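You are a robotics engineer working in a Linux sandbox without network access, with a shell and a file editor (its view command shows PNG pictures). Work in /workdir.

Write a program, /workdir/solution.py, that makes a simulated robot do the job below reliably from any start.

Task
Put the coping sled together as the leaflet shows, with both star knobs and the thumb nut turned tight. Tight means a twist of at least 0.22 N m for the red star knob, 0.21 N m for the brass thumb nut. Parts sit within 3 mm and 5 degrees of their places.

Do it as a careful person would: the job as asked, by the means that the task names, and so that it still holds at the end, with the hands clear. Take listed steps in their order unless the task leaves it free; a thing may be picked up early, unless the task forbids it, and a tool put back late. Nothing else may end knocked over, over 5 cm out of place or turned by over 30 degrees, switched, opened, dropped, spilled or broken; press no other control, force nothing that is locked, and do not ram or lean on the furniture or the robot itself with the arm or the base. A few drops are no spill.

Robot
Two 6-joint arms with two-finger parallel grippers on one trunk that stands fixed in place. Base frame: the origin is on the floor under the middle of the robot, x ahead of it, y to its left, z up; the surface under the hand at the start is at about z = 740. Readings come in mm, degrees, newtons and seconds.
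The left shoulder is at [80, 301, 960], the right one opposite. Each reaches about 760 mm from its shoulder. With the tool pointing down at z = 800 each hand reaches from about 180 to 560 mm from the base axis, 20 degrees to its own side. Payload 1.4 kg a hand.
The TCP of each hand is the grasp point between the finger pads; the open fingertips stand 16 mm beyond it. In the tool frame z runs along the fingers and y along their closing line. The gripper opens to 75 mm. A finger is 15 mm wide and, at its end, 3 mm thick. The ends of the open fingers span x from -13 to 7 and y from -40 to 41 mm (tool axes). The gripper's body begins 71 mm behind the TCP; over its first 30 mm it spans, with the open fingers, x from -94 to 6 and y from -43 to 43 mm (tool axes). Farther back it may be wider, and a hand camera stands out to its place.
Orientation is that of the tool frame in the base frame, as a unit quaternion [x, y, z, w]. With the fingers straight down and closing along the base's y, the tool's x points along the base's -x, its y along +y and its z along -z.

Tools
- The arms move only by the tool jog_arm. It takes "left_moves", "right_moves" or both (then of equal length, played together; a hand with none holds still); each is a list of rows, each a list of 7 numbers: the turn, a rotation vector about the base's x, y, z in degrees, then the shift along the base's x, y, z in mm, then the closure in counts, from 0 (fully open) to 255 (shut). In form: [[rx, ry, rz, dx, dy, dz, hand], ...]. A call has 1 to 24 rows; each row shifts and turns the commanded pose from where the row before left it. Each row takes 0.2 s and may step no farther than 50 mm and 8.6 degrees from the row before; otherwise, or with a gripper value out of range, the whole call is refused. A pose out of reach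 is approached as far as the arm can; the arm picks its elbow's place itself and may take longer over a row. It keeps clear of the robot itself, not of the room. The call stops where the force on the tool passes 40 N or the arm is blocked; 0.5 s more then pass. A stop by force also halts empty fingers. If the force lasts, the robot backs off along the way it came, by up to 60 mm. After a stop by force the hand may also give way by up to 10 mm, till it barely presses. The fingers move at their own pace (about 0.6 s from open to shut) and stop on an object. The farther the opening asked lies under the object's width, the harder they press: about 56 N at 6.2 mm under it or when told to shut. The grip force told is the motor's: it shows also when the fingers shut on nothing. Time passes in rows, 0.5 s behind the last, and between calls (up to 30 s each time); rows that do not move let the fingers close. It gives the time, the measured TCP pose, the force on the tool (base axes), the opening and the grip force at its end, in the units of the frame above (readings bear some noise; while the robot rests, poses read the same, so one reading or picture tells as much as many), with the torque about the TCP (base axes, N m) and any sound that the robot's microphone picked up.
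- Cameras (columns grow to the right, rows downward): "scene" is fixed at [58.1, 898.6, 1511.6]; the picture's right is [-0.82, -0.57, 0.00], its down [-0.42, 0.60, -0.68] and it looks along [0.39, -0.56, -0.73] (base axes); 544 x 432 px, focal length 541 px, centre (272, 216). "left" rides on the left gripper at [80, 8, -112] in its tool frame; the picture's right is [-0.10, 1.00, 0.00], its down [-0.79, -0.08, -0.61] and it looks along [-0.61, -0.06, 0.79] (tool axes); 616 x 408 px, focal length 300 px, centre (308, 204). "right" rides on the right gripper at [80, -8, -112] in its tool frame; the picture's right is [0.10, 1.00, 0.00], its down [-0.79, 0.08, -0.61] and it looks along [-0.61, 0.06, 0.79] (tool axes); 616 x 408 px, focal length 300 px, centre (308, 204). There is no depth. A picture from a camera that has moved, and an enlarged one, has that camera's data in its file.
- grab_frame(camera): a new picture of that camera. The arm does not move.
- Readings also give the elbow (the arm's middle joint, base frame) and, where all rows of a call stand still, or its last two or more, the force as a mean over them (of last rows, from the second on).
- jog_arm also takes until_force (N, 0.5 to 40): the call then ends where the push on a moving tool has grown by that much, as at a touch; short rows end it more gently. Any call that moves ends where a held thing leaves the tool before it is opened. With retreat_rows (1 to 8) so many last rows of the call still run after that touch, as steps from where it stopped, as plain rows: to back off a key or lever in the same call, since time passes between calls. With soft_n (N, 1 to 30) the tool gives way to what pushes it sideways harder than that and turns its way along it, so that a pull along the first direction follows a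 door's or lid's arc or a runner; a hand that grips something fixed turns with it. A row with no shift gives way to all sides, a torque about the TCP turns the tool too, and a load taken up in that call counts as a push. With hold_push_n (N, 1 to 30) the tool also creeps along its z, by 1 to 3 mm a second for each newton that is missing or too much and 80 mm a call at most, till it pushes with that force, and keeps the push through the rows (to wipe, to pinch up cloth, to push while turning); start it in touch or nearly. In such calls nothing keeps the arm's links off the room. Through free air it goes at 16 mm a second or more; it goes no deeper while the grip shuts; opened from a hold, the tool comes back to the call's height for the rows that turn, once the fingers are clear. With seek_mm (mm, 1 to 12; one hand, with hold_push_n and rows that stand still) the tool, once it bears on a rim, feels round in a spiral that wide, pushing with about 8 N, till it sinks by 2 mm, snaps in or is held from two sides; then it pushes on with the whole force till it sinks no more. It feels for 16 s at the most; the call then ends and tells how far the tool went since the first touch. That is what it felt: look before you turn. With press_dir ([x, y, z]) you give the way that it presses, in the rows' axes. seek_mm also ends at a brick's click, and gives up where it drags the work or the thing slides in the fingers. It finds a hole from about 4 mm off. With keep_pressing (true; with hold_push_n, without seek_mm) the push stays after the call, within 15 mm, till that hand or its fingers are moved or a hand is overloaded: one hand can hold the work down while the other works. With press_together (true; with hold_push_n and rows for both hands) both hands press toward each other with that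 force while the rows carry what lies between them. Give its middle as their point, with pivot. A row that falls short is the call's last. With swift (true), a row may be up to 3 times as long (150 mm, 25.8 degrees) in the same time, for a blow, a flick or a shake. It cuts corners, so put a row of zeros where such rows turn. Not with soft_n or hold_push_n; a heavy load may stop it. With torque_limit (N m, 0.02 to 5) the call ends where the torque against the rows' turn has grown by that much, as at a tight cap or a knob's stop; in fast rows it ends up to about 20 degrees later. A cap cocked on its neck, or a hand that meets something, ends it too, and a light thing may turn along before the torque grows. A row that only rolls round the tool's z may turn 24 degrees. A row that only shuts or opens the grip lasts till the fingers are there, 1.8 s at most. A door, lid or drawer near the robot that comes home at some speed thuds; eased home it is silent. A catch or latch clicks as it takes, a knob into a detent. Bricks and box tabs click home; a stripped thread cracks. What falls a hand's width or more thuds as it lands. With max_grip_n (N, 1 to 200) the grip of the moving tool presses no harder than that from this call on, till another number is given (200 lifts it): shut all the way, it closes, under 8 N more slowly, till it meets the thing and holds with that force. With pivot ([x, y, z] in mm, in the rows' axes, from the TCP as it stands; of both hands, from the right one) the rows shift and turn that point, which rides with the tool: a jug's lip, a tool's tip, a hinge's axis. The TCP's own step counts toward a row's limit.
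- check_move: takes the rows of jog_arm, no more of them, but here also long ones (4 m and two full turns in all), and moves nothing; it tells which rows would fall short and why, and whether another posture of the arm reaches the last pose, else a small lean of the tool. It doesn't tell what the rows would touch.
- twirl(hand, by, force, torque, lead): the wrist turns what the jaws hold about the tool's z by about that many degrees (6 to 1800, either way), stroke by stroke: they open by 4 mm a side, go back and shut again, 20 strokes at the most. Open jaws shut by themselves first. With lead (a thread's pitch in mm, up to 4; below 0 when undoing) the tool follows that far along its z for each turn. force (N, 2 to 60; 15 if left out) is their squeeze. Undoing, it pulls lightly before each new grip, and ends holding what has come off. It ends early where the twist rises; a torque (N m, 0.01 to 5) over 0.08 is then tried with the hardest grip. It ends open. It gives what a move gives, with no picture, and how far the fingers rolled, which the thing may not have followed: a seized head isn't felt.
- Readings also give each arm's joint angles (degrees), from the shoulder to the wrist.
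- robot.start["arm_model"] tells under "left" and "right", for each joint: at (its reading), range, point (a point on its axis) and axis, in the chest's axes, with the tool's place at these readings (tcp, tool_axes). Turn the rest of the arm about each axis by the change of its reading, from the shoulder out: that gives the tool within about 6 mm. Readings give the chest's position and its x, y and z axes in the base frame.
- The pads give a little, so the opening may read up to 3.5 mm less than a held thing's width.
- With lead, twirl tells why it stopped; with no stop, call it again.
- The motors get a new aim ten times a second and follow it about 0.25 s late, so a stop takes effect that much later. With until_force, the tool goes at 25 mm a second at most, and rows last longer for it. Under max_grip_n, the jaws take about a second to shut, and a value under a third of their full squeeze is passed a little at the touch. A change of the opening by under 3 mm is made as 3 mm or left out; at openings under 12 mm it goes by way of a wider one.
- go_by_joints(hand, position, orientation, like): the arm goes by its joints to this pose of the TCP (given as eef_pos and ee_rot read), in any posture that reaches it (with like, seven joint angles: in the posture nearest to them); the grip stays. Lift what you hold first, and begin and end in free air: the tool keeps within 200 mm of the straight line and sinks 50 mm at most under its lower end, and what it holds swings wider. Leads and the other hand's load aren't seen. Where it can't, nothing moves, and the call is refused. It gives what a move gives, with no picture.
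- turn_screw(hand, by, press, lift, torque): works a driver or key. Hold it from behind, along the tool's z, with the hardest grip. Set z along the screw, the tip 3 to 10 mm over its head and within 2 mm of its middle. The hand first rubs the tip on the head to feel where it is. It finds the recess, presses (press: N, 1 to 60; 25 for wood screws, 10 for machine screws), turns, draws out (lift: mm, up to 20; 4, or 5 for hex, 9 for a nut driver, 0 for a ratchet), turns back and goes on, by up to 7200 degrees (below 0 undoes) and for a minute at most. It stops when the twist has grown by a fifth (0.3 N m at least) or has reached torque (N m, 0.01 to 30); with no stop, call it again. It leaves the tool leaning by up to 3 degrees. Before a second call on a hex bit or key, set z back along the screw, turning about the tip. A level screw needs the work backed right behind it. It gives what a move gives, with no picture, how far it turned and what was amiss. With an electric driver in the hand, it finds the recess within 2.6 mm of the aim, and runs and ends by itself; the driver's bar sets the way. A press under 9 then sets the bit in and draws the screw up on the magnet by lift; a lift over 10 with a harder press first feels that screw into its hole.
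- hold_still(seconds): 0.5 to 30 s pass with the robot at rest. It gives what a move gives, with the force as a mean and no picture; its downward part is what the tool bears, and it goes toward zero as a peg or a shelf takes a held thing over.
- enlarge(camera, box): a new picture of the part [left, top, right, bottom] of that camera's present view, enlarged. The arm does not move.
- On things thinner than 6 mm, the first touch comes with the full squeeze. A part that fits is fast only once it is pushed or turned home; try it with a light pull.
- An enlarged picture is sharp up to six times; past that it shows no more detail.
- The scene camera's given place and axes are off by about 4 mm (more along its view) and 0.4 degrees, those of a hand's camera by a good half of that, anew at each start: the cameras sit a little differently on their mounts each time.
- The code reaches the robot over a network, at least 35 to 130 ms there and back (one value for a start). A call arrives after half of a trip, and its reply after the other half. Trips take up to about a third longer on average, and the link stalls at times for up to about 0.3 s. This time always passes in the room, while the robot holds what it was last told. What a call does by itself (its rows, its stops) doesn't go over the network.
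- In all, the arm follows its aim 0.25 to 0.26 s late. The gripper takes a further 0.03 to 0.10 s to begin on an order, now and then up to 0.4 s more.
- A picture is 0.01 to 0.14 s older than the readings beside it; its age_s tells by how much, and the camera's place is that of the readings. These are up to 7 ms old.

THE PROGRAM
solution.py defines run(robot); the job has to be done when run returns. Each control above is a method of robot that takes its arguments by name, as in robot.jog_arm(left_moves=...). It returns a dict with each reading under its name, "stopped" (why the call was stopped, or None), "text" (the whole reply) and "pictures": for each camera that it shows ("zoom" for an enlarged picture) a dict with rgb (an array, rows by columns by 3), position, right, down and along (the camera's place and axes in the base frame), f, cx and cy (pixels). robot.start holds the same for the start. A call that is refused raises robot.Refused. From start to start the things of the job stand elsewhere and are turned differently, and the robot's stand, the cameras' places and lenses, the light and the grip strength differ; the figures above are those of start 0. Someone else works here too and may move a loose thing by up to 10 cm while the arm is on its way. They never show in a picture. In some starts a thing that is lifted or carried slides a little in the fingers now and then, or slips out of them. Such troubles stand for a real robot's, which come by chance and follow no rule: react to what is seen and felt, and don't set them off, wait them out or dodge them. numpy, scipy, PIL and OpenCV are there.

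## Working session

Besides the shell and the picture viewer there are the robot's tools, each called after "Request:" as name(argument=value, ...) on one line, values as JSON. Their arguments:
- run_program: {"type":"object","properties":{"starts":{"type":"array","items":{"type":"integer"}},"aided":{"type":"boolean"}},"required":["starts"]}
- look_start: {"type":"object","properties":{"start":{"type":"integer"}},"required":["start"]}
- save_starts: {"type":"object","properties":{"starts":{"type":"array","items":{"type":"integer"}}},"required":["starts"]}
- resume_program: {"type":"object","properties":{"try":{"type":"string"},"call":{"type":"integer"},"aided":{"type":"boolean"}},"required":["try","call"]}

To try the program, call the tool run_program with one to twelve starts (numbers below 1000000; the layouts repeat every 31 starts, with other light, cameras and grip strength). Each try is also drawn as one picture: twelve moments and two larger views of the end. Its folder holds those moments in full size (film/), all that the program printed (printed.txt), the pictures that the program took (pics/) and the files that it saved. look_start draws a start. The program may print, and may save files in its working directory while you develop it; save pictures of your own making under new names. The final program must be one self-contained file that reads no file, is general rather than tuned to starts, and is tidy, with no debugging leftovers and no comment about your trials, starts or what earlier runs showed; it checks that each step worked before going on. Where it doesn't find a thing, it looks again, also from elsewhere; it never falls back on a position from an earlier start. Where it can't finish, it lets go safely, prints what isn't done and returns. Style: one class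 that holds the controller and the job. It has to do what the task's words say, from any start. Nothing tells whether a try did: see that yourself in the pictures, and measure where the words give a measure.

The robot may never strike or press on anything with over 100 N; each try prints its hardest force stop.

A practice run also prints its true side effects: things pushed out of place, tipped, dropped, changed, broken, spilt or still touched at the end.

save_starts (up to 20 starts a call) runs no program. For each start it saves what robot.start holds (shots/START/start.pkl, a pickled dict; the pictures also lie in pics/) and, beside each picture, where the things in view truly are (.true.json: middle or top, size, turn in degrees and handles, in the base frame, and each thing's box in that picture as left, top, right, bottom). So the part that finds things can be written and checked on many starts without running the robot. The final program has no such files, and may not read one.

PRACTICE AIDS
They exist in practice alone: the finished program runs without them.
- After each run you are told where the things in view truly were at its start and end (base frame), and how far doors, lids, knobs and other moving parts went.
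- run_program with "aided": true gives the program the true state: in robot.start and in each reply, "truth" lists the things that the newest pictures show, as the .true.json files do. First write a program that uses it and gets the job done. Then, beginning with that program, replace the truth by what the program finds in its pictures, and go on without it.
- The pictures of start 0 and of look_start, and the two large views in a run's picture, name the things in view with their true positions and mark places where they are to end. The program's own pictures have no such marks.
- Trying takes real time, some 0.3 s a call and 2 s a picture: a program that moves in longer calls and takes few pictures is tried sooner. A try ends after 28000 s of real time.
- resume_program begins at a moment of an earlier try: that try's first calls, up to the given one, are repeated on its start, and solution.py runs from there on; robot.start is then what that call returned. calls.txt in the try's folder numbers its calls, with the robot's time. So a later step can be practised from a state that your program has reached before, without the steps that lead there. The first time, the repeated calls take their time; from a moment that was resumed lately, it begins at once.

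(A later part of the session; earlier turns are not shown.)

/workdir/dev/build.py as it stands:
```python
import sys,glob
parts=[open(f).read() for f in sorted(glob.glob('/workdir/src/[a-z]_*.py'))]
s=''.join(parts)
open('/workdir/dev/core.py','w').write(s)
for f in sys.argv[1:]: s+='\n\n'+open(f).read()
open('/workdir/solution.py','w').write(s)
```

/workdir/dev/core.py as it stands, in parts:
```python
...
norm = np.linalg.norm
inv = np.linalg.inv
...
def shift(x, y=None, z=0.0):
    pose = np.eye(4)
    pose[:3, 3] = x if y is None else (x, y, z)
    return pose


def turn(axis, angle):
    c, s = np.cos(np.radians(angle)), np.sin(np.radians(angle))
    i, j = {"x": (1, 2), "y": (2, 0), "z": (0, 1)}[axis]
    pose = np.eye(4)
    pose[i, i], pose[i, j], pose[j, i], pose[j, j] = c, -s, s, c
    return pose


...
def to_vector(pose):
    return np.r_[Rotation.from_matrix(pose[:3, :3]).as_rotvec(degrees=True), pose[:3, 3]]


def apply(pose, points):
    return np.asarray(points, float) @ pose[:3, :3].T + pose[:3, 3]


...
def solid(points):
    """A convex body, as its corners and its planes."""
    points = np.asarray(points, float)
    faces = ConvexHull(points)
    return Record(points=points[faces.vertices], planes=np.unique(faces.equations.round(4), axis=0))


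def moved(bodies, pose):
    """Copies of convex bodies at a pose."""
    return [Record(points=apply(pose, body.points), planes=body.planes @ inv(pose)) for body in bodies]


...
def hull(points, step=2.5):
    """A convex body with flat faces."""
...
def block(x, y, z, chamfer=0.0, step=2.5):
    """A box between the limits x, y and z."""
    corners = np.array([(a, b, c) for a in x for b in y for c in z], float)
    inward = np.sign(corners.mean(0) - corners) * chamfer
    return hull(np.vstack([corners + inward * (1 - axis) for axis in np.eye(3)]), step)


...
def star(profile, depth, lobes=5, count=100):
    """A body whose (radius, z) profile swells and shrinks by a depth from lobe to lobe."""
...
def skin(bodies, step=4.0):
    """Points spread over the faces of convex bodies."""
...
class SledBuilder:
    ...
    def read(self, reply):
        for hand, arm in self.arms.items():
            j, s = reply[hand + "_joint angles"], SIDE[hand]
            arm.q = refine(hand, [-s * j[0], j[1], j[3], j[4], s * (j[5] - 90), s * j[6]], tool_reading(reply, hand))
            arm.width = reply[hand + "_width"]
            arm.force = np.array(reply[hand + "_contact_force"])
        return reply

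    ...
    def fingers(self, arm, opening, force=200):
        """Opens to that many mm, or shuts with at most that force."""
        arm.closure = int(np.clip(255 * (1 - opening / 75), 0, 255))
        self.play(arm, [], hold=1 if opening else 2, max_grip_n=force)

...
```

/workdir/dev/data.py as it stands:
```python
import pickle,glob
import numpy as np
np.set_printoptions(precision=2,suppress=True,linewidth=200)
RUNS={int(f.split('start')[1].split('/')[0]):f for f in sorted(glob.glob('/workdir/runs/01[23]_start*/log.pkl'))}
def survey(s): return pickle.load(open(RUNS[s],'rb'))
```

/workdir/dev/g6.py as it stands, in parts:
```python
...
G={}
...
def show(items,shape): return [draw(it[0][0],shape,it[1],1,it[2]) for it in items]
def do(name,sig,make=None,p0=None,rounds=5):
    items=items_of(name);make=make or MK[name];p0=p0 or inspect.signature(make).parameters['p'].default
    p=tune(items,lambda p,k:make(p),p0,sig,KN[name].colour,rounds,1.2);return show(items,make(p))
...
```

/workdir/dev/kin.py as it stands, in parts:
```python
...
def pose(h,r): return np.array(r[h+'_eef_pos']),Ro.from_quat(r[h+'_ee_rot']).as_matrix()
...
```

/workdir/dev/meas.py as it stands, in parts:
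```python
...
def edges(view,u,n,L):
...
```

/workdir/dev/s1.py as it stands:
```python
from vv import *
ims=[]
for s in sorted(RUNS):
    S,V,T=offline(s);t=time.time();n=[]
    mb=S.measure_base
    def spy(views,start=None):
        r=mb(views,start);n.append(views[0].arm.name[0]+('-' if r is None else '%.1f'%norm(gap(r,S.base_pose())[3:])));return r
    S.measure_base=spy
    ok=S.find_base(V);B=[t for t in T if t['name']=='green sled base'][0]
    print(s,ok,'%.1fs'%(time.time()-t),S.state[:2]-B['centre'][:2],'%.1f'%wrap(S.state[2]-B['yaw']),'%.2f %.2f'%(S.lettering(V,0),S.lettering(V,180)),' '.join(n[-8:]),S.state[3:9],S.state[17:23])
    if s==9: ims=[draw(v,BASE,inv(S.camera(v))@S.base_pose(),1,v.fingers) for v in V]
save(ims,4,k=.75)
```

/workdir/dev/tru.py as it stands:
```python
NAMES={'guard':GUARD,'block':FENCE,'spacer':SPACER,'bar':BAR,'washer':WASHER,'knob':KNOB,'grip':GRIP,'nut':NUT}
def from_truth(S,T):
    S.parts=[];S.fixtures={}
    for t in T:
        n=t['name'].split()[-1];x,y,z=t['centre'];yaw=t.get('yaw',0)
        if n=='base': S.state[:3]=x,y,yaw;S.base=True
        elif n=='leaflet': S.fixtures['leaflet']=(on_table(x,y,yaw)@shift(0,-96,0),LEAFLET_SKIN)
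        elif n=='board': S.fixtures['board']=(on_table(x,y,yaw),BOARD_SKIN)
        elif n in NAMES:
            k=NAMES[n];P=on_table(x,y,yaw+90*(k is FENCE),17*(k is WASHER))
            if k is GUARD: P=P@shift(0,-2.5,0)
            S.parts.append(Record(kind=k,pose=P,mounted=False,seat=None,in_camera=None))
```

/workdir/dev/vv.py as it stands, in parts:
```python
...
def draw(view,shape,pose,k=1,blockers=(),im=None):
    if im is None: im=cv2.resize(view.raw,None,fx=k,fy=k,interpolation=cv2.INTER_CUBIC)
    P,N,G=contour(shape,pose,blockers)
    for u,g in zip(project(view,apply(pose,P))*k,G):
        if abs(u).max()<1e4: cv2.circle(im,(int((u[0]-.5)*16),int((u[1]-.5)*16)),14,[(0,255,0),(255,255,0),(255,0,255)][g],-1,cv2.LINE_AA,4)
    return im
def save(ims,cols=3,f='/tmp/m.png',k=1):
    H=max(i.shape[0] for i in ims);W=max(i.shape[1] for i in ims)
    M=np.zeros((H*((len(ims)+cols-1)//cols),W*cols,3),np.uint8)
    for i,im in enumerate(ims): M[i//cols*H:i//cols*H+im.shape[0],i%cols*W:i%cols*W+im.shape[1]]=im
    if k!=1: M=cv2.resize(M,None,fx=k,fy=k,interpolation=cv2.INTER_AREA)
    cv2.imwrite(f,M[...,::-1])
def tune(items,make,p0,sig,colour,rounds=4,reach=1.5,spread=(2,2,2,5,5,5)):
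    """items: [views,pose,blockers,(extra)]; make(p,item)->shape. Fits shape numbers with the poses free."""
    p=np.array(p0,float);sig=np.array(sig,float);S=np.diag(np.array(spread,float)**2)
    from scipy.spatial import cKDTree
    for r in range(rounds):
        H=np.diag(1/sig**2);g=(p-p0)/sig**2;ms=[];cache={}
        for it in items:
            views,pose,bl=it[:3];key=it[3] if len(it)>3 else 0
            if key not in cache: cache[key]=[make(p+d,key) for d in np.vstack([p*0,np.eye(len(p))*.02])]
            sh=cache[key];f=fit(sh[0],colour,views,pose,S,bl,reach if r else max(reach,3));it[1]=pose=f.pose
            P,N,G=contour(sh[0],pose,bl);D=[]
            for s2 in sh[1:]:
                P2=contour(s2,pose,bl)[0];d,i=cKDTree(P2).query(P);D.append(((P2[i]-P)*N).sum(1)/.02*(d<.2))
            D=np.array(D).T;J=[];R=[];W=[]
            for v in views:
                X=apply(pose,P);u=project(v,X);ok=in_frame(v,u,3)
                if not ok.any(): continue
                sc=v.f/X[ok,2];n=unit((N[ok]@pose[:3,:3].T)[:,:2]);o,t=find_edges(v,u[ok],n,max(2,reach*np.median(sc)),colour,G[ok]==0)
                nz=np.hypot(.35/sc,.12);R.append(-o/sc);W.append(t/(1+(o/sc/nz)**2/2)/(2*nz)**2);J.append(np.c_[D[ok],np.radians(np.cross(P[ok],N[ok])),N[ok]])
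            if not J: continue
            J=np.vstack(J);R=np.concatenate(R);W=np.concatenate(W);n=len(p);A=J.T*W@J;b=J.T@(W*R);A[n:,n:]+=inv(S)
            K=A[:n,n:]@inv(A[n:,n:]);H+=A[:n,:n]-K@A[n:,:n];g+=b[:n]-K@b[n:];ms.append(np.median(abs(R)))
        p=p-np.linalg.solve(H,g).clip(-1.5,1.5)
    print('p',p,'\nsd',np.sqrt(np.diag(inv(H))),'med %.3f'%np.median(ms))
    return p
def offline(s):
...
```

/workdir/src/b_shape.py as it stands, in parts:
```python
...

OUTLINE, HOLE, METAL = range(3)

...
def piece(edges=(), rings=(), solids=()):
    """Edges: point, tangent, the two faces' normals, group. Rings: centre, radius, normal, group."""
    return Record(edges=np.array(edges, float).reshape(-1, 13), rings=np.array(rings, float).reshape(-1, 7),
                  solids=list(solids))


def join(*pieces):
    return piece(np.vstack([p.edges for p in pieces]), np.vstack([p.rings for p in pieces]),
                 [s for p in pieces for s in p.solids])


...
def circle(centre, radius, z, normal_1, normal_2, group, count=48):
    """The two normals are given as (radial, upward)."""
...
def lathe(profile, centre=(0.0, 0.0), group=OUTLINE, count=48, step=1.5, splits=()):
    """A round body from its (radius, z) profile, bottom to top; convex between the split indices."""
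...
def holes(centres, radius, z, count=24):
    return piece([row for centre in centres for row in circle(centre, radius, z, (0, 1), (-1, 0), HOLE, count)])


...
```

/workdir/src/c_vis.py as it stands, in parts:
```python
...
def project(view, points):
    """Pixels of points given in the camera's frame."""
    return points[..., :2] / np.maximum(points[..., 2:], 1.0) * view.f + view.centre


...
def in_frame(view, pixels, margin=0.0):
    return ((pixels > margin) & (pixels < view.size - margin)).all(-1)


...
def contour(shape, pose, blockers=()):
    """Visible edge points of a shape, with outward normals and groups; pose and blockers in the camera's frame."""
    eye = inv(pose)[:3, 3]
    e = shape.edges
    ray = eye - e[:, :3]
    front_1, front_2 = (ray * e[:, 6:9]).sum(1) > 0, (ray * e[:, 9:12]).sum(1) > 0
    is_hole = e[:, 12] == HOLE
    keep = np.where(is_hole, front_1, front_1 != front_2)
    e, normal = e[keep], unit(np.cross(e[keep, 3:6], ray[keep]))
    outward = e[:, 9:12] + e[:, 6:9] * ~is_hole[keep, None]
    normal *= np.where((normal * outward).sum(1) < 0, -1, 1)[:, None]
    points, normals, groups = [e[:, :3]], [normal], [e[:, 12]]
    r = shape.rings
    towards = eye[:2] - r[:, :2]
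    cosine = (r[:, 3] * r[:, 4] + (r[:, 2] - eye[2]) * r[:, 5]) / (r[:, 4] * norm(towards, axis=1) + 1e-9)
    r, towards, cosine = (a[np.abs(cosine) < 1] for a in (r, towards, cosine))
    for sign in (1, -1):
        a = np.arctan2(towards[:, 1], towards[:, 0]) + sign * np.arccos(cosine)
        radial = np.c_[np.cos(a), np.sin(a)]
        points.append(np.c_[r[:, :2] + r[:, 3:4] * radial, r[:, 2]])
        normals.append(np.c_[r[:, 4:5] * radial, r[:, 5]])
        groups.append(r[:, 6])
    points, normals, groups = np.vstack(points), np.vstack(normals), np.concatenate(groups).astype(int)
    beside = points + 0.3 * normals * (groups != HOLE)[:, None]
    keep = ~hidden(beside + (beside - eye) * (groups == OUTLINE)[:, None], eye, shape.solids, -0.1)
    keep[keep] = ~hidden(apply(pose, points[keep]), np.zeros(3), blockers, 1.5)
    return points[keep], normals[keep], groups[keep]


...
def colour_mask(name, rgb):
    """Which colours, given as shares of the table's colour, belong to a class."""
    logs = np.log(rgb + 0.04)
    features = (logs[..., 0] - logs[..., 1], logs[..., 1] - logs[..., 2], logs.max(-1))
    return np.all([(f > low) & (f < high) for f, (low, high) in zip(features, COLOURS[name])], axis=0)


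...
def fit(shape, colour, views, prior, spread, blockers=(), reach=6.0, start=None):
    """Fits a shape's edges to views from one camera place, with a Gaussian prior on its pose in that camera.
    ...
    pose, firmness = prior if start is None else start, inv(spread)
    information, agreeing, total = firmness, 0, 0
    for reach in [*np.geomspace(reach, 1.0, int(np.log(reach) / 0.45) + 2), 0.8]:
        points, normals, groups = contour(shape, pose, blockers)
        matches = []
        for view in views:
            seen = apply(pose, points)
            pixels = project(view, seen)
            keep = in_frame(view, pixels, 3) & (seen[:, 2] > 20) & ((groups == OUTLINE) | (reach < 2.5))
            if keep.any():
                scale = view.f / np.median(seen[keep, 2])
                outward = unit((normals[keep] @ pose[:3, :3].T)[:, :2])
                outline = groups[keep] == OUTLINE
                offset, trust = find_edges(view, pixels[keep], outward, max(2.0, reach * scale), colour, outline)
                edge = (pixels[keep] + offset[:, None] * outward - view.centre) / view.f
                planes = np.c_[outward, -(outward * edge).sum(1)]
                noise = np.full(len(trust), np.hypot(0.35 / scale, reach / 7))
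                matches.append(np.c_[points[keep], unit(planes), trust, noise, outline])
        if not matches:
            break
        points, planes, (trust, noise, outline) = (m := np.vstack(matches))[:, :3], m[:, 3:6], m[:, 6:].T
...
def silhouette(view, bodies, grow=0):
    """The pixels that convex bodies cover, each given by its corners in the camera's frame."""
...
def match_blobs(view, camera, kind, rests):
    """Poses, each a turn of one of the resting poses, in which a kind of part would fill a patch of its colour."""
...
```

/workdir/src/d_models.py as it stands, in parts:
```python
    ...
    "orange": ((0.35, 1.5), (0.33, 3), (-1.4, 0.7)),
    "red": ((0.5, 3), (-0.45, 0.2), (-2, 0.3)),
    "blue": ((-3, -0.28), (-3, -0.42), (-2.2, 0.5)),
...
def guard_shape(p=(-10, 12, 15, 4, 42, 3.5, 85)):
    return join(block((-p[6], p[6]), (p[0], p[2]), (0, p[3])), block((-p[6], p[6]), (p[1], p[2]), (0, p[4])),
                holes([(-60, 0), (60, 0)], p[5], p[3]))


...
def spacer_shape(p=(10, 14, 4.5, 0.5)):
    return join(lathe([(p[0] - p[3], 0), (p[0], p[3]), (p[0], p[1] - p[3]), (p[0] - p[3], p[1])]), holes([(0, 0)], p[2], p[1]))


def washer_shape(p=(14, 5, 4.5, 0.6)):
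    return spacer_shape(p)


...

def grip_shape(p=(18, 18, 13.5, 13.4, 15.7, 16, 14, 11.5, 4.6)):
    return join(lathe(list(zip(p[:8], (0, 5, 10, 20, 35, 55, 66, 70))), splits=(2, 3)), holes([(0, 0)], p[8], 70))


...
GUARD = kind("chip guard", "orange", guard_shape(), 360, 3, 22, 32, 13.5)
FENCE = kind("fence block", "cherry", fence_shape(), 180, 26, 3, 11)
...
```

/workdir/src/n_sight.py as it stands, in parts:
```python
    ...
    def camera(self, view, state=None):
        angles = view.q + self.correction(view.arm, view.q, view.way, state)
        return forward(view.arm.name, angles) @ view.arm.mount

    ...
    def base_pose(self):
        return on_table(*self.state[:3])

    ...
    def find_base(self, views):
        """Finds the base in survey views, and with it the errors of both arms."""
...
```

View /tmp/m.png

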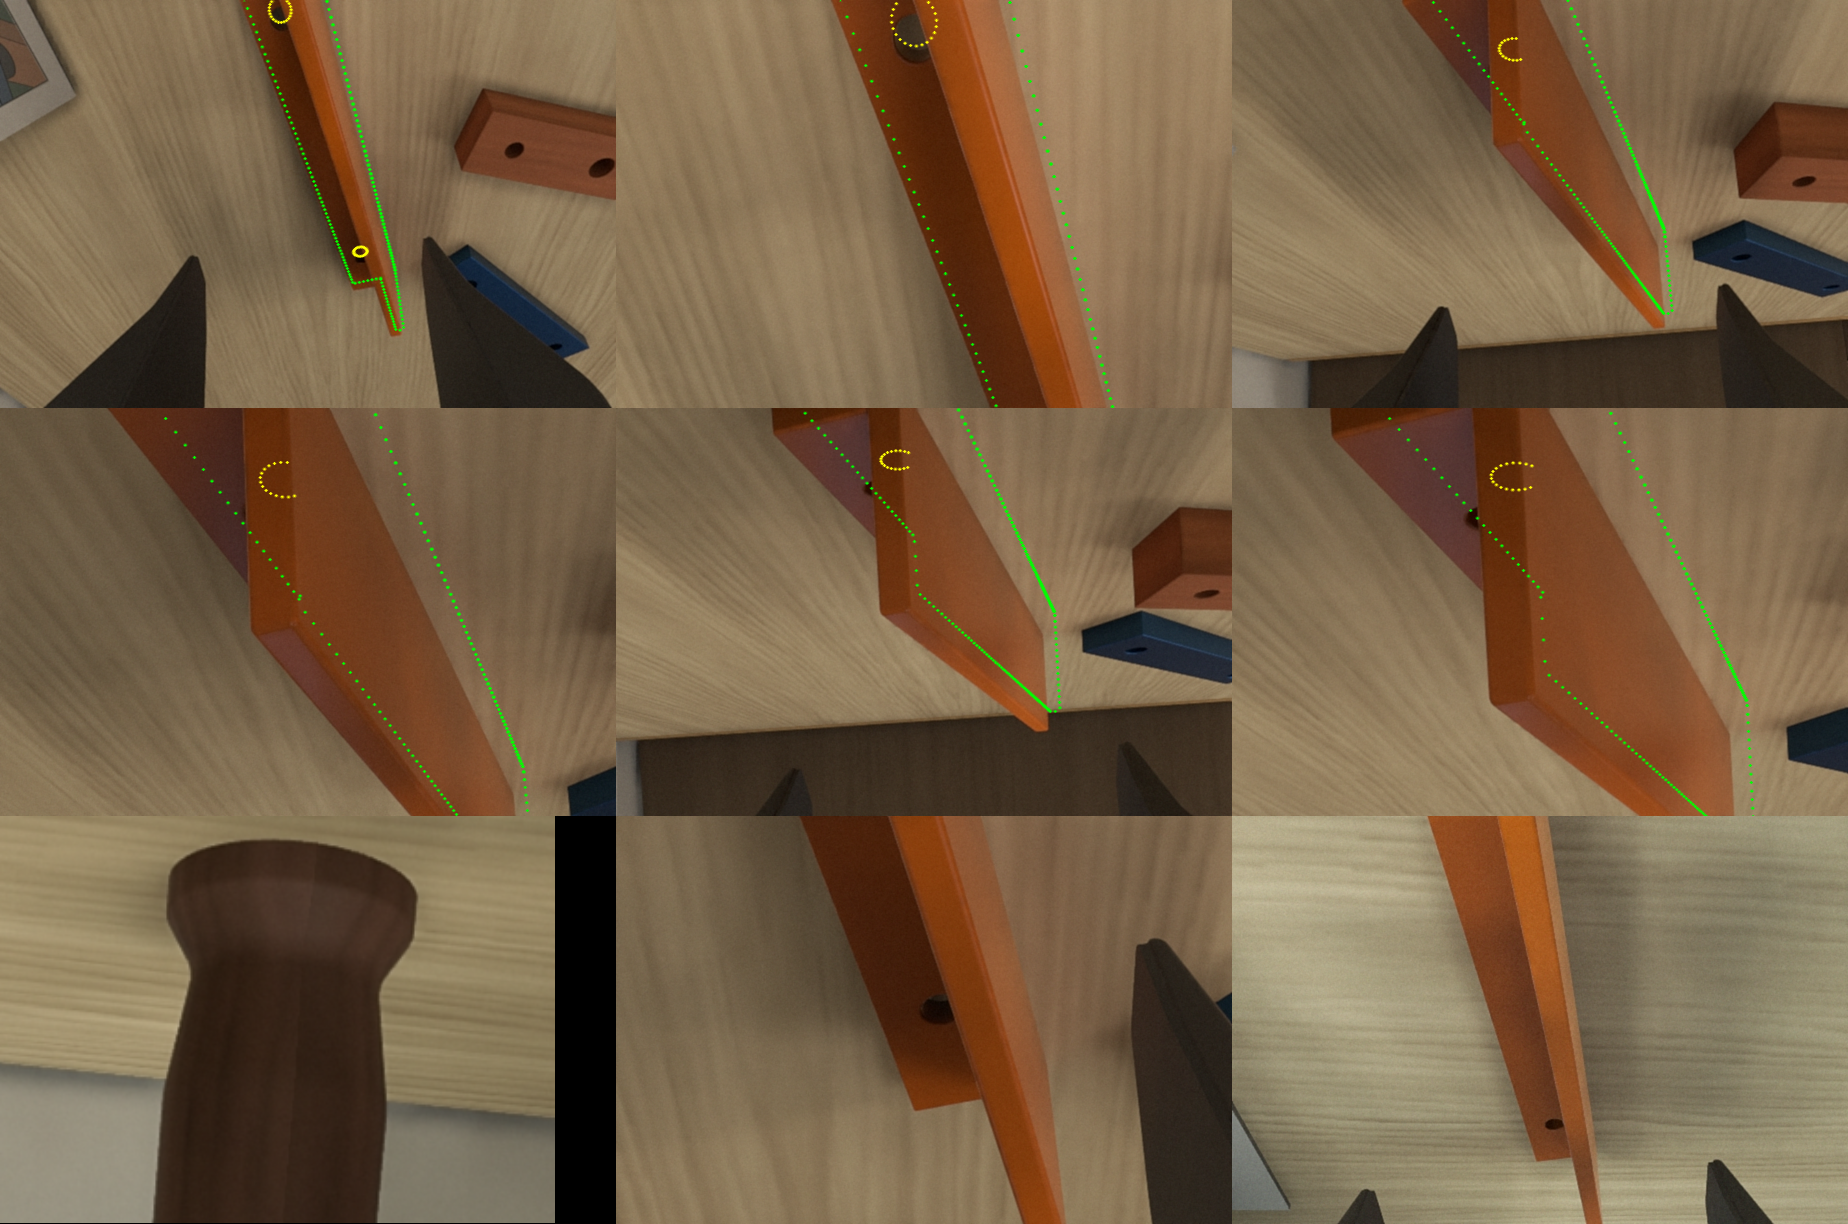

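```bash
cd /workdir; python3 - <<'EOF'
p='src/d_models.py';s=open(p).read()
s=s.replace('''    "red": (''','''    "warm": ((0.16, 1.5), (-0.25, 3), (-2, 0.7)),
    "red": (''')
s=s.replace('''def grip_shape(p=(18, 18, 13.5, 13.4, 15.7, 16, 14, 11.5, 4.6)):
    return join(lathe(list(zip(p[:8], (0, 5, 10, 20, 35, 55, 66, 70))), splits=(2, 3)), holes([(0, 0)], p[8], 70))''','''def grip_shape(p=(18, 5, 13.3, 12, 16.2, 30, 16.6, 56, 14, 67, 12, 70, 4.6)):
    return join(lathe([(p[0], 0)] + list(zip(p[0:12:2], p[1:12:2])), splits=(2,)), holes([(0, 0)], p[12], p[11]))''')
s=s.replace('''def washer_shape(p=(14, 5, 4.5, 0.6)):
    return spacer_shape(p)''','''def washer_shape(p=(14, 5, 4.5, 0.6)):
    return join(lathe([(p[0], 0), (p[0], p[1] - p[3]), (p[0] - p[3], p[1])], group=METAL), holes([(0, 0)], p[2], p[1]),
                piece(circle((0, 0), p[0] - p[3] / 2, p[1] - p[3] / 2, (0, 1), (1, 0), FACE)))''')
open(p,'w').write(s)
p='src/b_shape.py';s=open(p).read()
s=s.replace("OUTLINE, HOLE, METAL = range(3)","# Edges are: the outline of a coloured body, the rim of a coloured face, the rim of a hole, the outline of bare metal.\nOUTLINE, FACE, HOLE, METAL = range(4)")
open(p,'w').write(s)
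p='src/c_vis.py';s=open(p).read()
s=s.replace('''    is_hole = e[:, 12] == HOLE
    keep = np.where(is_hole, front_1, front_1 != front_2)''','''    is_rim = np.isin(e[:, 12], (FACE, HOLE))
    keep = np.where(is_rim, front_1, front_1 != front_2)''').replace("~is_hole[keep, None]","~is_rim[keep, None]")
s=s.replace("    beside = points + 0.3 * normals * (groups != HOLE)[:, None]\n","    beside = points + 0.3 * normals * (groups != HOLE)[:, None]\n")
s=s.replace("((groups == OUTLINE) | (reach < 2.5))","((groups <= FACE) | (reach < 2.5))").replace("outline = groups[keep] == OUTLINE","outline = groups[keep] <= FACE")
open(p,'w').write(s)
p='dev/vv.py';s=open(p).read()
s=s.replace("[(0,255,0),(255,255,0),(255,0,255)]","[(0,255,0),(0,255,255),(255,255,0),(255,0,255)]").replace("G[ok]==0","G[ok]<=1")
open(p,'w').write(s)
EOF
cd dev; cat > g9.py <<'EOF'
from g7 import *
GUARD.colour=FENCE.colour='warm';GUARD.shape=guard_shape((-10,10,15,5,42,3.6,85))
items=[]
for n in (9,10,11,12):
    vs=G[('chip guard',1,n)];v=vs[0];P0=inv(v.cam)@v.world;best=None
    for dy in (0,2,4,6):
      for dz in (0,2,4):
        f=fit(GUARD.shape,'warm',[v],P0@shift(0,-dy,dz),np.diag([1,1,1,1,1,1.])**2,v.fingers,3)
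        if best is None or f.count>best.count: best=f
    f=fit(GUARD.shape,'warm',vs,best.pose,np.diag([1,1,1,2,2,2.])**2,v.fingers,2);print(f.share,to_vector(inv(P0)@f.pose));items.append([vs,f.pose,v.fingers])
p=tune(items,lambda p,k:guard_shape(p),(-10,10,15,5,42,3.6,85),[2,2,1,2,.5,.5,.01],'warm',6,1.0,(1,1,1,2,2,2))
ims=show(items,guard_shape(p))+[draw(v,guard_shape(p),items[0][1]) for v in items[0][0][1:]]
ims+=do('washer',[.01,.5,.5,.3]);ims+=do('walnut grip',[.01,2,1,3,1,5,1,5,1,2,1,1,.1])
save(ims,4,k=.75)
EOF
python3 g9.py
```

```text
False True True True 0.9766355140186916 [ 1.83 -2.26  0.5   3.59 -1.47 -0.53]
0.9943714821763602 [ 0.21 -1.93  0.4   1.87 -4.55  4.11]
0.17792792792792791 [ 1.53 -0.56  1.63 -0.32  0.97 -1.79]
0.9812606473594548 [-0.45 -1.88  0.21  0.56 -5.88  5.81]
p [-10.62   8.65  14.13   5.61  41.74   3.52  85.  ] 
sd [0.09 0.12 0.1  0.12 0.11 0.06 0.01] med 0.059
washer 1 17 0.96 [0.19 0.02 0.02 1.23 0.03 2.2 ]
washer 1 18 0.71 [0.46 0.52 0.09 1.96 4.16 4.34]
washer 1 19 0.95 [ 5.24 -0.53 -0.02 53.27  4.52  0.3 ]
washer 1 20 0.70 [  4.54   1.74  -0.02 -22.34  -2.3   16.59]
p [14.    4.42  4.46  0.42] 
sd [0.01 0.07 0.05 0.08] med 0.071
walnut grip 1 29 0.74 [-4.96  2.33  0.53 -3.65 -3.7  -7.02]
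walnut grip 1 31 0.76 [ -4.48   2.34  -0.69  -7.21  -0.35 -10.04]
walnut grip 9 1 0.85 [ -2.38  -4.58   0.06   3.16  -0.3  -10.41]
walnut grip 9 2 0.97 [ -2.15  -2.8   -0.     2.58  -0.04 -11.7 ]
p [18.    5.19 13.64 12.51 16.56 30.27 16.62 58.3  13.67 68.75 12.31 70.73  4.59] 
sd [0.01 0.27 0.08 0.25 0.08 0.6  0.08 0.48 0.26 0.75 0.39 0.28 0.09] med 0.047
```

View /tmp/m.png

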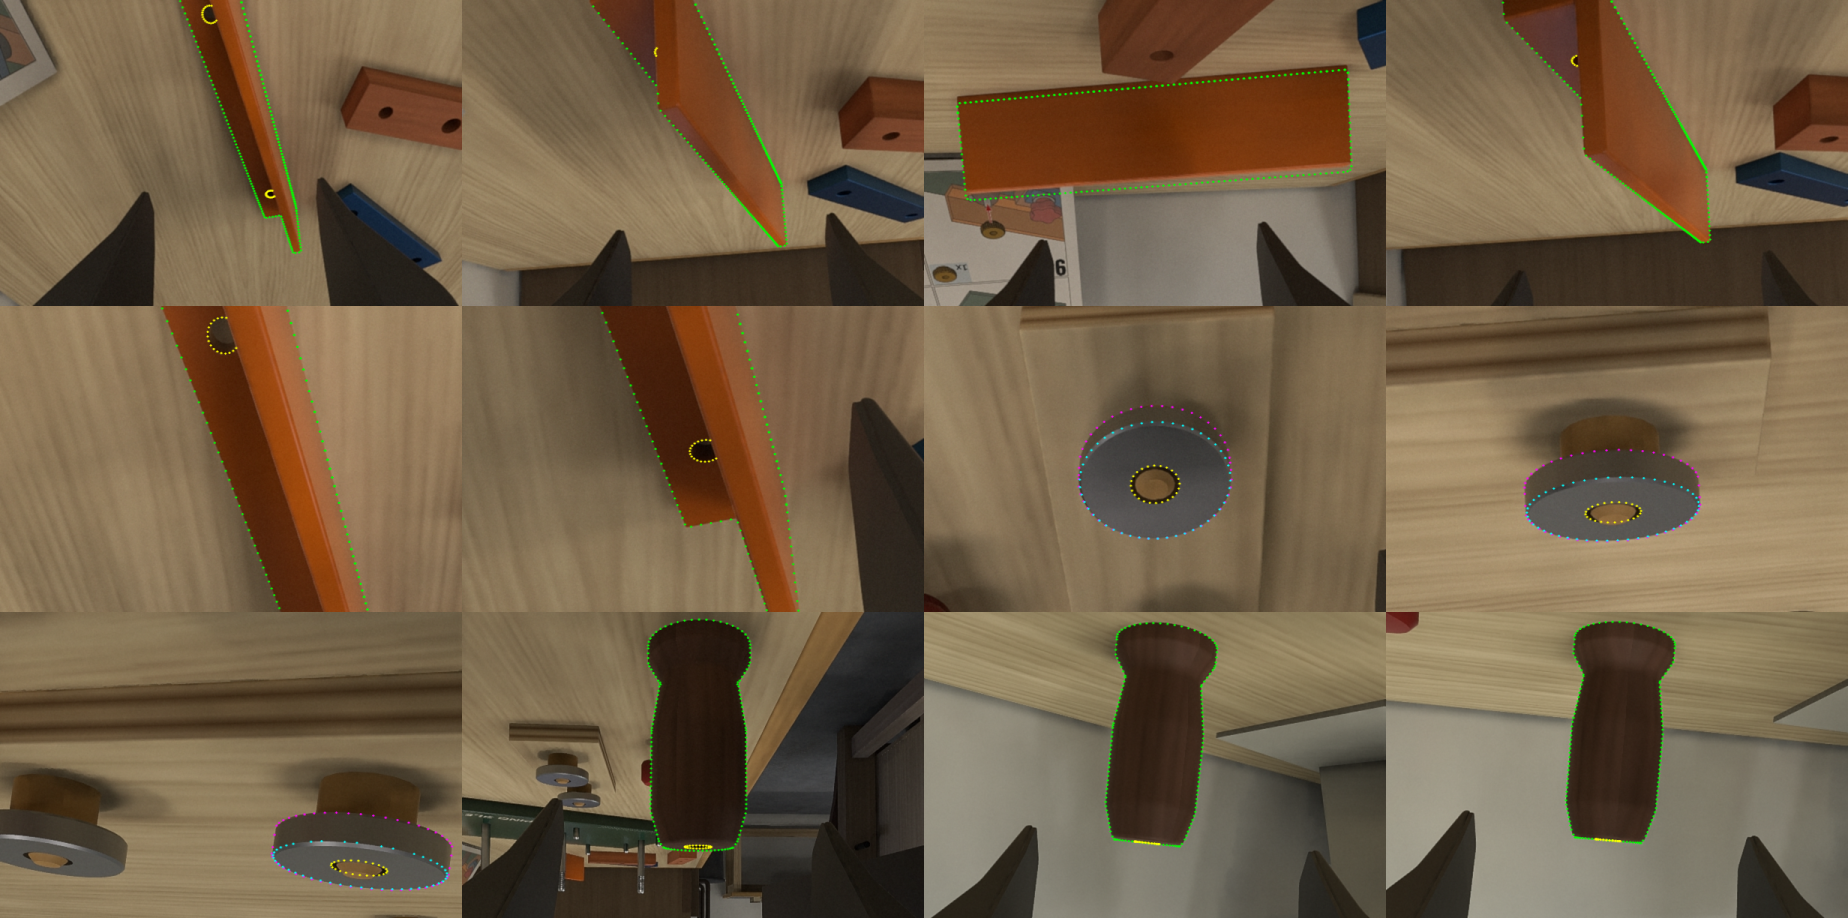

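```bash
cd /workdir; cat > src/d_models.py <<'EOF'


# ---------------------------------------------------------------- the hand and the things of the job

# Limits of log(red / green), log(green / blue) and log(brightest), all relative to the table's wood.
COLOURS = {
    "wood": ((-0.05, 0.06), (-0.07, 0.09), (-0.9, 0.6)),
    "green": ((-2, -0.22), (-0.3, 0.3), (-2.2, 0.1)),
    "dark": ((-0.3, 0.15), (-0.6, 0.1), (-4, -0.95)),
    "white": ((-0.2, -0.04), (-0.35, -0.1), (-0.6, 1)),
    "cherry": ((0.27, 0.55), (0.02, 0.36), (-1.4, 0.4)),
    "orange": ((0.35, 1.5), (0.33, 3), (-1.4, 0.7)),
    "warm": ((0.16, 1.5), (-0.25, 3), (-2, 0.7)),
    "red": ((0.5, 3), (-0.45, 0.2), (-2, 0.3)),
    "blue": ((-3, -0.28), (-3, -0.42), (-2.2, 0.5)),
    "walnut": ((0.1, 0.38), (-0.17, 0.22), (-2.2, -0.55)),
    "brass": ((-0.02, 0.38), (0.28, 3), (-1.8, 0.8)),
    "steel": ((-0.25, -0.04), (-0.42, -0.12), (-1.4, 0.6)),
}


def finger(side):
    """A finger's two blades, with its inner face at y = 0."""
    tip = [(x, y, 15) for x in (6, -6.3) for y in (0, 2.7)]
    waist = [(x, y, -11) for x in (6, -26) for y in (0, 7.25)]
    root = [(x, y, z) for x, z in ((6, -51), (6, -67), (-57, -49), (-57, -67)) for y in (2.5, 23.8)]
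    return np.array(tip + waist) * (1, side, 1), np.array(waist + root) * (1, side, 1)


OPEN_FINGERS = join(*[hull(blade + (0, side * 37.5, 0), 1.5) for side in (1, -1) for blade in finger(side)])
FINGERS = {side: [solid(blade) for blade in finger(side)]
           + block((-94, -57), sorted((0, side * 22)), (-67, -47)).solids for side in (1, -1)}
HOUSING = block((-94, 8), (-48, 48), (-101, -57)).solids
WRIST = block((-82, -6), (-38, 38), (-205, -100)).solids + block((-10, 106), (-26, 26), (-144, -104)).solids


def hand_solids(opening):
    return HOUSING + [body for side in (1, -1) for body in moved(FINGERS[side], shift(0, side * opening / 2))]


def stud(x, y, top):
    tip = lathe([(4, top - 16), (4, top - 1.9), (3.05, top)], (x, y), METAL, 16, 2.2)
    return join(piece(tip.edges[np.abs(tip.edges[:, 2] - top + 2) < 1], tip.rings), holes([(x, y)], 3.05, top, 16),
                piece(solids=lathe([(4, 12), (4, top - 2), (3, top)], (x, y)).solids))


def pin(x, y):
    tip = lathe([(3, 12), (3, PIN_TOP - 1.2), (1.85, PIN_TOP)], (x, y), METAL, 12, 99)
    return join(piece(tip.edges[tip.edges[:, 2] == PIN_TOP], solids=tip.solids), holes([(x, y)], 3, PIN_TOP - 1.2, 12))


STUDS = {"A": (-95, -12, 74.8), "B": (0, -12, 74.8), "C": (78, -20, 95.2)}
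PINS, PIN_TOP = [(-95, -50), (-95, 26), (0, -50), (0, 26), (-60, 60), (60, 60)], 24.0
LETTERING = np.array([[(x, y, 12) for x in np.arange(40, 112, 1.5)] for y in (-66, -64, -62, -60)])
BASE = join(block((-125, 125), (-75, 75), (0, 12), step=4), *[stud(*s) for s in STUDS.values()], *[pin(*p) for p in PINS])
BASE_SKIN = skin(BASE.solids)
PEG_HEIGHT = 17.0
BOARD_SKIN = skin(join(block((-55, 55), (-22, 22), (0, 10)),
                       *[lathe([(8, 10), (8, PEG_HEIGHT - 1)], (x, 0)) for x in (-30, 30)]).solids)
LEAFLET_SKIN = skin([solid([(x, y, z) for x in (-210, 210) for y, z in ((0, 0), (130, 266), (193, 0))])], 12)


def kind(name, colour, shape, period, width, tips, pinch, place=0.0, lead=0.0, rim=None):
    """A sort of part, which looks the same after a turn by period (0: by any turn).

    It is that wide between the fingers. They close along its y on y = place, lead mm short of its middle,
    with their tips and the middle of their touch at those heights. Rim is its colour seen at a slant.
    """
    extent = np.ptp(np.vstack([body.points for body in shape.solids]), axis=0)
    return Record(name=name, colour=colour, rim=rim or colour, shape=shape, period=period, width=width, tips=tips,
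                  pinch=pinch, place=place, lead=lead, skin=skin(shape.solids), height=extent[2],
                  radius=norm(extent) / 2, area=np.sort(extent)[1:].prod())


GUARD = kind("chip guard", "orange", join(
    block((-85, 85), (-10.65, 14.15), (0, 5.7)), block((-85, 85), (8.6, 14.15), (0, 41.8)),
    holes([(-60, 0), (60, 0)], 3.55, 5.7)), 360, 6, 20, 31, place=11.4, lead=20, rim="warm")
FENCE = kind("fence block", "cherry", join(
    block((-54, 54), (-13, 13), (0, 18), 0.35), holes([(0, 0)], 4.6, 18), holes([(-38, 0), (38, 0)], 3.5, 18)),
    180, 26, 3, 11, rim="warm")
SPACER = kind("spacer", "dark", join(
    lathe([(9.5, 0), (10, 0.5), (10, 13.5), (9.5, 14)]), holes([(0, 0)], 4.55, 14)), 0, 20, 2.5, 8)
BAR = kind("clamp bar", "blue", join(
    block((-66, 66), (-15, 15), (0, 10), 0.25), holes([(-47.5, 0), (47.5, 0)], 4.7, 10)), 180, 30, 2, 6)
WASHER = kind("washer", "steel", join(
    lathe([(13.5, 0), (14, 0.5), (14, 4.5), (13.5, 5)], group=METAL), holes([(0, 0)], 4.5, 5),
    piece(circle((0, 0), 13.8, 4.8, (0, 1), (1, 0), FACE))), 0, 28, 0.5, 3)
KNOB = kind("star knob", "red", join(
    star([(16.4, 10.6), (17.7, 12.3), (17.7, 21.3), (16.4, 23)], 2.5), lathe([(9.6, 0), (9.6, 10.6)])), 72, 37.5, 10, 17)
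GRIP = kind("walnut grip", "walnut", join(
    lathe([(17.8, 0), (17.8, 5.1), (13.5, 12.4), (16.4, 30), (16.45, 57.8), (12.6, 70)], splits=(2,)),
    holes([(0, 0)], 4.55, 70)), 0, 33, 33, 45)
NUT = kind("thumb nut", "brass", join(
    lathe([(14.3, 6.3), (14.3, 13.9), (13.4, 15.4)]), lathe([(8.9, 0), (8.9, 6.3)]), holes([(0, 0)], 4.3, 15.4)),
    0, 28.6, 4.5, 10.5)
KINDS = (GUARD, FENCE, SPACER, BAR, WASHER, KNOB, GRIP, NUT)

# The leaflet's order: each part's kind and its seat on the base.
STEPS = [(GUARD, shift(0, 60, 12)),
         *[(FENCE, shift(x, -12, 12) @ turn("z", 90)) for x in (-95, 0)],
         *[(SPACER, shift(x, -12, 30)) for x in (-95, 0)],
         (BAR, shift(-47.5, -12, 44)),
         *[(WASHER, shift(x, -12, 54)) for x in (-95, 0)],
         *[(KNOB, shift(x, -12, 59)) for x in (-95, 0)],
         (GRIP, shift(78, -20, 12)),
         (NUT, shift(78, -20, 82))]
EOF
cd dev; python3 s1.py
```

```text
0 True 2.5s [19.53 -8.49] -0.5 0.25 0.07 l0.0 l0.3 r0.0 r2.1 l1.0 r2.3 r1.4 l0.2 [-0.73 -0.02 -0.97 -2.97 -1.17  1.28] [-4.11  1.17 -1.15  1.39 -0.72  3.82]
1 True 2.3s [ 4.97 -5.41] -1.1 0.23 0.07 l0.5 l0.6 l0.0 l0.6 r0.1 r1.4 l0.2 l0.5 [ 0.02  0.59 -1.6   0.32 -1.53 -0.75] [-3.27  2.04 -2.06  4.08  3.22  0.34]
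2 True 2.5s [16.72 26.68] 3.4 0.20 0.06 l2.5 r0.1 l0.2 r2.2 r3.8 l1.5 r5.9 l1.9 [ 3.94  1.05 -3.38  4.96 -1.   -0.07] [ 2.31 -0.51  1.94 -5.95 -1.87  3.37]
3 True 2.6s [3.42 9.98] 1.3 0.18 0.05 l0.0 r0.0 r2.2 r1.4 r1.4 l1.9 l1.4 l1.6 [ 1.24  0.2  -0.07  1.67  1.35  0.66] [ 1.71  0.49 -1.25 -1.07 -1.72 -1.52]
5 True 2.6s [ 5.86 36.6 ] 5.4 0.27 0.07 r0.0 r1.7 l0.2 r0.7 r1.6 l1.0 l0.9 l0.9 [ 4.75  0.31 -0.48  2.71  2.84 -5.95] [ 1.03  2.84 -3.46 -4.49  1.94  2.57]
6 True 2.8s [ 5.14 23.31] 1.7 0.24 0.05 l0.4 r0.2 r3.7 l3.0 r- l1.5 l0.7 r1.1 [ 1.67  0.89 -1.86  2.87  2.55 -5.24] [ 2.89  1.72 -2.04 -0.55 -3.54  0.87]
8 True 2.8s [-3.57  5.75] 0.8 0.18 0.05 r0.0 r1.4 l0.0 l1.4 r0.6 l2.4 r2.3 l2.2 [ 0.41  0.65 -0.72  3.37  2.35  2.  ] [-0.22  2.1  -3.38  4.49 -0.09 -1.19]
9 True 2.8s [27.1  14.24] 2.3 0.20 0.05 l3.0 l0.0 l2.0 r0.2 l1.9 r2.4 l0.6 l3.0 [ 1.09 -0.07 -0.79 -3.09 -0.43  0.97] [ 0.82 -0.69  1.87 -5.19 -2.3   2.27]
10 True 2.6s [11.66 -0.27] -0.5 0.25 0.07 r0.0 l0.0 l1.0 r0.7 r1.2 l1.8 l1.0 r2.4 [-0.58  1.36 -2.79  0.03  1.62 -4.48] [ 0.42  0.52 -1.54 -1.13 -1.5  -0.48]
11 True 2.7s [ 13.96 -11.65] -1.5 0.34 0.07 l1.3 l0.5 r0.1 r2.3 r3.3 l1.7 r1.7 l2.5 [-1.75  0.74 -1.73 -2.11  0.77 -2.17] [-1.63 -0.25 -0.37  0.64 -0.72  2.37]
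13 True 2.7s [6.68 6.7 ] 1.6 0.23 0.06 l0.1 r0.0 l1.4 r1.0 l1.2 r1.9 r0.7 l2.6 [ 1.38  1.11 -2.06  2.04  0.18 -0.69] [ 0.06  2.37 -4.38  2.01 -0.6   2.72]
15 True 2.7s [-1.21 -1.54] -0.4 0.21 0.06 l0.0 l0.5 l1.0 l0.3 r0.2 r2.9 l2.2 r2.2 [-0.19 -0.15 -0.29  0.97  0.34  1.46] [-4.1   1.58 -0.91  3.05  1.87  3.53]
```

```bash
cd /workdir/dev; cat > d1.py <<'EOF'
from vv import *
exec(open('tru.py').read())
import sys
rows=[]
for s in sorted(RUNS):
    S,V,T=offline(s);S.find_base(V);st=S.state.copy();from_truth(S,T);TP=S.parts;B=S.base_pose();S.parts=[];S.state=st;t=time.time();cnt={}
    for vi,v in enumerate(V):
        cam=S.camera(v)
        for k in KINDS:
            for o,P in match_blobs(v,cam,k,[(shift(0,0,17*(k is WASHER)),k.period)]):
                f=fit(k.shape,k.rim,[v],inv(cam)@P,np.diag([1,1,8,5,5,4.])**2,v.fingers,5)
                sil=silhouette(v,[apply(f.pose,b.points) for b in k.shape.solids]);g=int(v.f/f.pose[2,3]*5)+2
                ringm=cv2.dilate(sil.astype(np.uint8),np.ones((2*g+1,)*2))>cv2.dilate(sil.astype(np.uint8),np.ones((5,5)));ringm&=~v.hand
                l=np.log(v.image[ringm]+.04);a=l[:,0]-l[:,1];b=l[:,1]-l[:,2];w=((a>-.05)&(a<.16)&(b>-.08)&(b<.3)&(l.max(1)>-1.2)).mean()
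                ins=colour_mask(k.colour,v.image[sil&~v.hand]).mean()
                W=cam@f.pose;c=[p for p in TP if p.kind is k];p=min(c,key=lambda p:norm(p.pose[:2,3]-W[:2,3])) if c else None
                d=norm(p.pose[:2,3]-W[:2,3]) if p else 999
                rows.append(dict(s=s,vi=vi,h=v.arm.name,k=k.name,o=o,share=f.share,count=f.count,w=w,ins=ins,d=d,pose=f.pose,spread=f.spread,truth=p.pose if p else None,W=W,q=v.q,way=v.way,mount=v.arm.mount))
                if d<65: cnt[id(p)]=cnt.get(id(p),0)+1
    print(s,'%.1fs'%(time.time()-t),[(p.kind.name.split()[-1],cnt.get(id(p),0)) for p in TP])
pickle.dump(rows,open('/tmp/det.pkl','wb'))
for k in KINDS:
    for good in (1,0):
        R=np.array([[r[x] for x in('o','share','w','ins')] for r in rows if r['k']==k.name and (r['d']<65)==good])
        if len(R): print(k.name,good,len(R),*[np.percentile(R[:,i],[0,10,50,90,100]) for i in range(4)])
EOF
python3 d1.py
```

```text
0 2.8s [('block', 5), ('spacer', 4), ('washer', 7), ('block', 3), ('spacer', 0), ('washer', 9), ('bar', 1), ('grip', 2), ('guard', 4), ('knob', 1), ('knob', 7), ('nut', 4)]
1 3.0s [('block', 2), ('spacer', 4), ('washer', 8), ('block', 5), ('spacer', 1), ('washer', 8), ('bar', 5), ('grip', 2), ('guard', 5), ('knob', 5), ('knob', 5), ('nut', 5)]
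2 2.8s [('block', 2), ('spacer', 3), ('washer', 7), ('block', 8), ('spacer', 0), ('washer', 6), ('bar', 5), ('grip', 7), ('guard', 7), ('knob', 6), ('knob', 6), ('nut', 5)]
3 2.7s [('block', 6), ('spacer', 3), ('washer', 6), ('block', 3), ('spacer', 0), ('washer', 4), ('bar', 3), ('grip', 3), ('guard', 5), ('knob', 3), ('knob', 7), ('nut', 2)]
5 2.4s [('block', 5), ('spacer', 3), ('washer', 7), ('block', 3), ('spacer', 0), ('washer', 5), ('bar', 4), ('grip', 1), ('guard', 0), ('knob', 8), ('knob', 3), ('nut', 7)]
6 2.6s [('block', 6), ('spacer', 3), ('washer', 4), ('block', 5), ('spacer', 2), ('washer', 6), ('bar', 5), ('grip', 6), ('guard', 5), ('knob', 4), ('knob', 7), ('nut', 6)]
8 2.8s [('block', 9), ('spacer', 0), ('washer', 7), ('block', 4), ('spacer', 2), ('washer', 5), ('bar', 4), ('grip', 6), ('guard', 5), ('knob', 6), ('knob', 5), ('nut', 3)]
9 3.2s [('block', 4), ('spacer', 3), ('washer', 6), ('block', 8), ('spacer', 2), ('washer', 5), ('bar', 5), ('grip', 3), ('guard', 7), ('knob', 8), ('knob', 6), ('nut', 7)]
10 2.6s [('block', 2), ('spacer', 1), ('washer', 7), ('block', 8), ('spacer', 1), ('washer', 4), ('bar', 4), ('grip', 1), ('guard', 8), ('knob', 8), ('knob', 3), ('nut', 8)]
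11 3.0s [('block', 4), ('spacer', 4), ('washer', 5), ('block', 4), ('spacer', 5), ('washer', 7), ('bar', 5), ('grip', 6), ('guard', 5), ('knob', 8), ('knob', 8), ('nut', 7)]
13 2.9s [('block', 7), ('spacer', 4), ('washer', 5), ('block', 2), ('washer', 6), ('bar', 5), ('grip', 7), ('guard', 7), ('knob', 6), ('knob', 4), ('nut', 7), ('spacer', 2)]
15 2.7s [('block', 3), ('spacer', 2), ('washer', 4), ('block', 3), ('spacer', 3), ('washer', 5), ('bar', 2), ('grip', 3), ('guard', 5), ('knob', 8), ('knob', 4), ('nut', 8)]
chip guard 1 63 [0.47 0.59 0.8  0.88 0.92] [0.14 0.46 1.   1.   1.  ] [0.5  0.78 1.   1.   1.  ] [0.48 0.69 0.89 0.94 0.96]
chip guard 0 3 [0.45 0.47 0.53 0.55 0.55] [0.29 0.32 0.41 0.55 0.59] [0.01 0.14 0.66 0.86 0.91] [0.45 0.45 0.45 0.67 0.73]
fence block 1 111 [0.49 0.61 0.82 0.87 0.91] [0.18 0.61 1.   1.   1.  ] [0.29 0.92 1.   1.   1.  ] [0.5  0.63 0.8  0.88 0.92]
fence block 0 40 [0.46 0.48 0.58 0.78 0.88] [0.3  0.41 0.69 0.94 1.  ] [0.   0.   0.01 0.13 0.79] [0.4  0.43 0.54 0.71 0.79]
spacer 1 52 [0.46 0.49 0.57 0.73 0.88] [0.5  0.61 0.86 1.   1.  ] [0.98 1.   1.   1.   1.  ] [0.35 0.38 0.44 0.6  0.8 ]
spacer 0 175 [0.45 0.48 0.58 0.69 0.93] [0.   0.2  0.42 0.67 0.84] [0.   0.   0.07 0.68 1.  ] [0.22 0.4  0.65 0.85 1.  ]
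clamp bar 1 48 [0.49 0.54 0.75 0.8  0.9 ] [0.26 0.54 0.89 0.98 0.99] [0.75 0.89 1.   1.   1.  ] [0.5  0.57 0.8  0.87 0.92]
clamp bar 0 1 [0.78 0.78 0.78 0.78 0.78] [0.95 0.95 0.95 0.95 0.95] [0.89 0.89 0.89 0.89 0.89] [0.8 0.8 0.8 0.8 0.8]
washer 1 143 [0.45 0.52 0.71 0.8  0.89] [0.42 0.83 0.96 1.   1.  ] [0.88 1.   1.   1.   1.  ] [0.45 0.54 0.69 0.78 0.95]
washer 0 59 [0.45 0.47 0.53 0.66 0.74] [0.   0.14 0.38 0.76 1.  ] [0.   0.   0.28 0.7  0.95] [0.22 0.37 0.65 0.94 1.  ]
star knob 1 136 [0.54 0.77 0.86 0.91 0.96] [0.4  0.88 1.   1.   1.  ] [0.68 0.99 1.   1.   1.  ] [0.59 0.77 0.86 0.9  0.94]
star knob 0 7 [0.46 0.48 0.56 0.66 0.74] [0.19 0.27 0.55 0.72 0.76] [0.   0.01 0.03 0.42 0.99] [0.53 0.64 0.83 0.87 0.88]
walnut grip 1 47 [0.52 0.64 0.85 0.91 0.95] [0.4  0.87 0.99 1.   1.  ] [0.41 0.82 1.   1.   1.  ] [0.6  0.76 0.86 0.92 0.95]
walnut grip 0 15 [0.45 0.46 0.5  0.6  0.65] [0.   0.01 0.11 0.43 0.49] [0.   0.43 0.71 1.   1.  ] [0.27 0.32 0.41 0.63 0.84]
thumb nut 1 69 [0.52 0.76 0.88 0.93 0.96] [0.68 0.89 0.99 1.   1.  ] [0.94 1.   1.   1.   1.  ] [0.66 0.8  0.85 0.91 0.94]
thumb nut 0 16 [0.46 0.48 0.58 0.76 0.84] [0.07 0.23 0.46 0.67 0.78] [0.18 0.23 0.32 0.76 0.87] [0.32 0.44 0.64 0.73 0.76]
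```

```bash
cd /workdir/dev; cat > d2.py <<'EOF'
from vv import *
exec(open('tru.py').read())
ims=[];ims2=[];F=[]
for s in sorted(RUNS):
    S,V,T=offline(s);S.find_base(V);st=S.state.copy();from_truth(S,T);TP=S.parts;B=S.base_pose();S.parts=[];S.state=st
    for kk,out in((SPACER,ims),(WASHER,ims2)):
      n=0
      for p in TP:
        if p.kind is not kk: continue
        for v in V:
            X=apply(inv(S.camera(v))@S.base_pose()@inv(B)@p.pose,[0,0,7]);u=project(v,X)
            if X[2]>50 and in_frame(v,u,30) and not v.hand[int(u[1]),int(u[0])] and n<(10 if kk is SPACER else 5):
                n+=1;r=int(v.f/X[2]*32);c=cv2.getRectSubPix(v.raw,(2*r,2*r),tuple(map(float,u)));out.append(cv2.resize(c,(90,90)))
save(ims+ims2,20)
EOF
python3 d2.py
```

```text
(no output)
```

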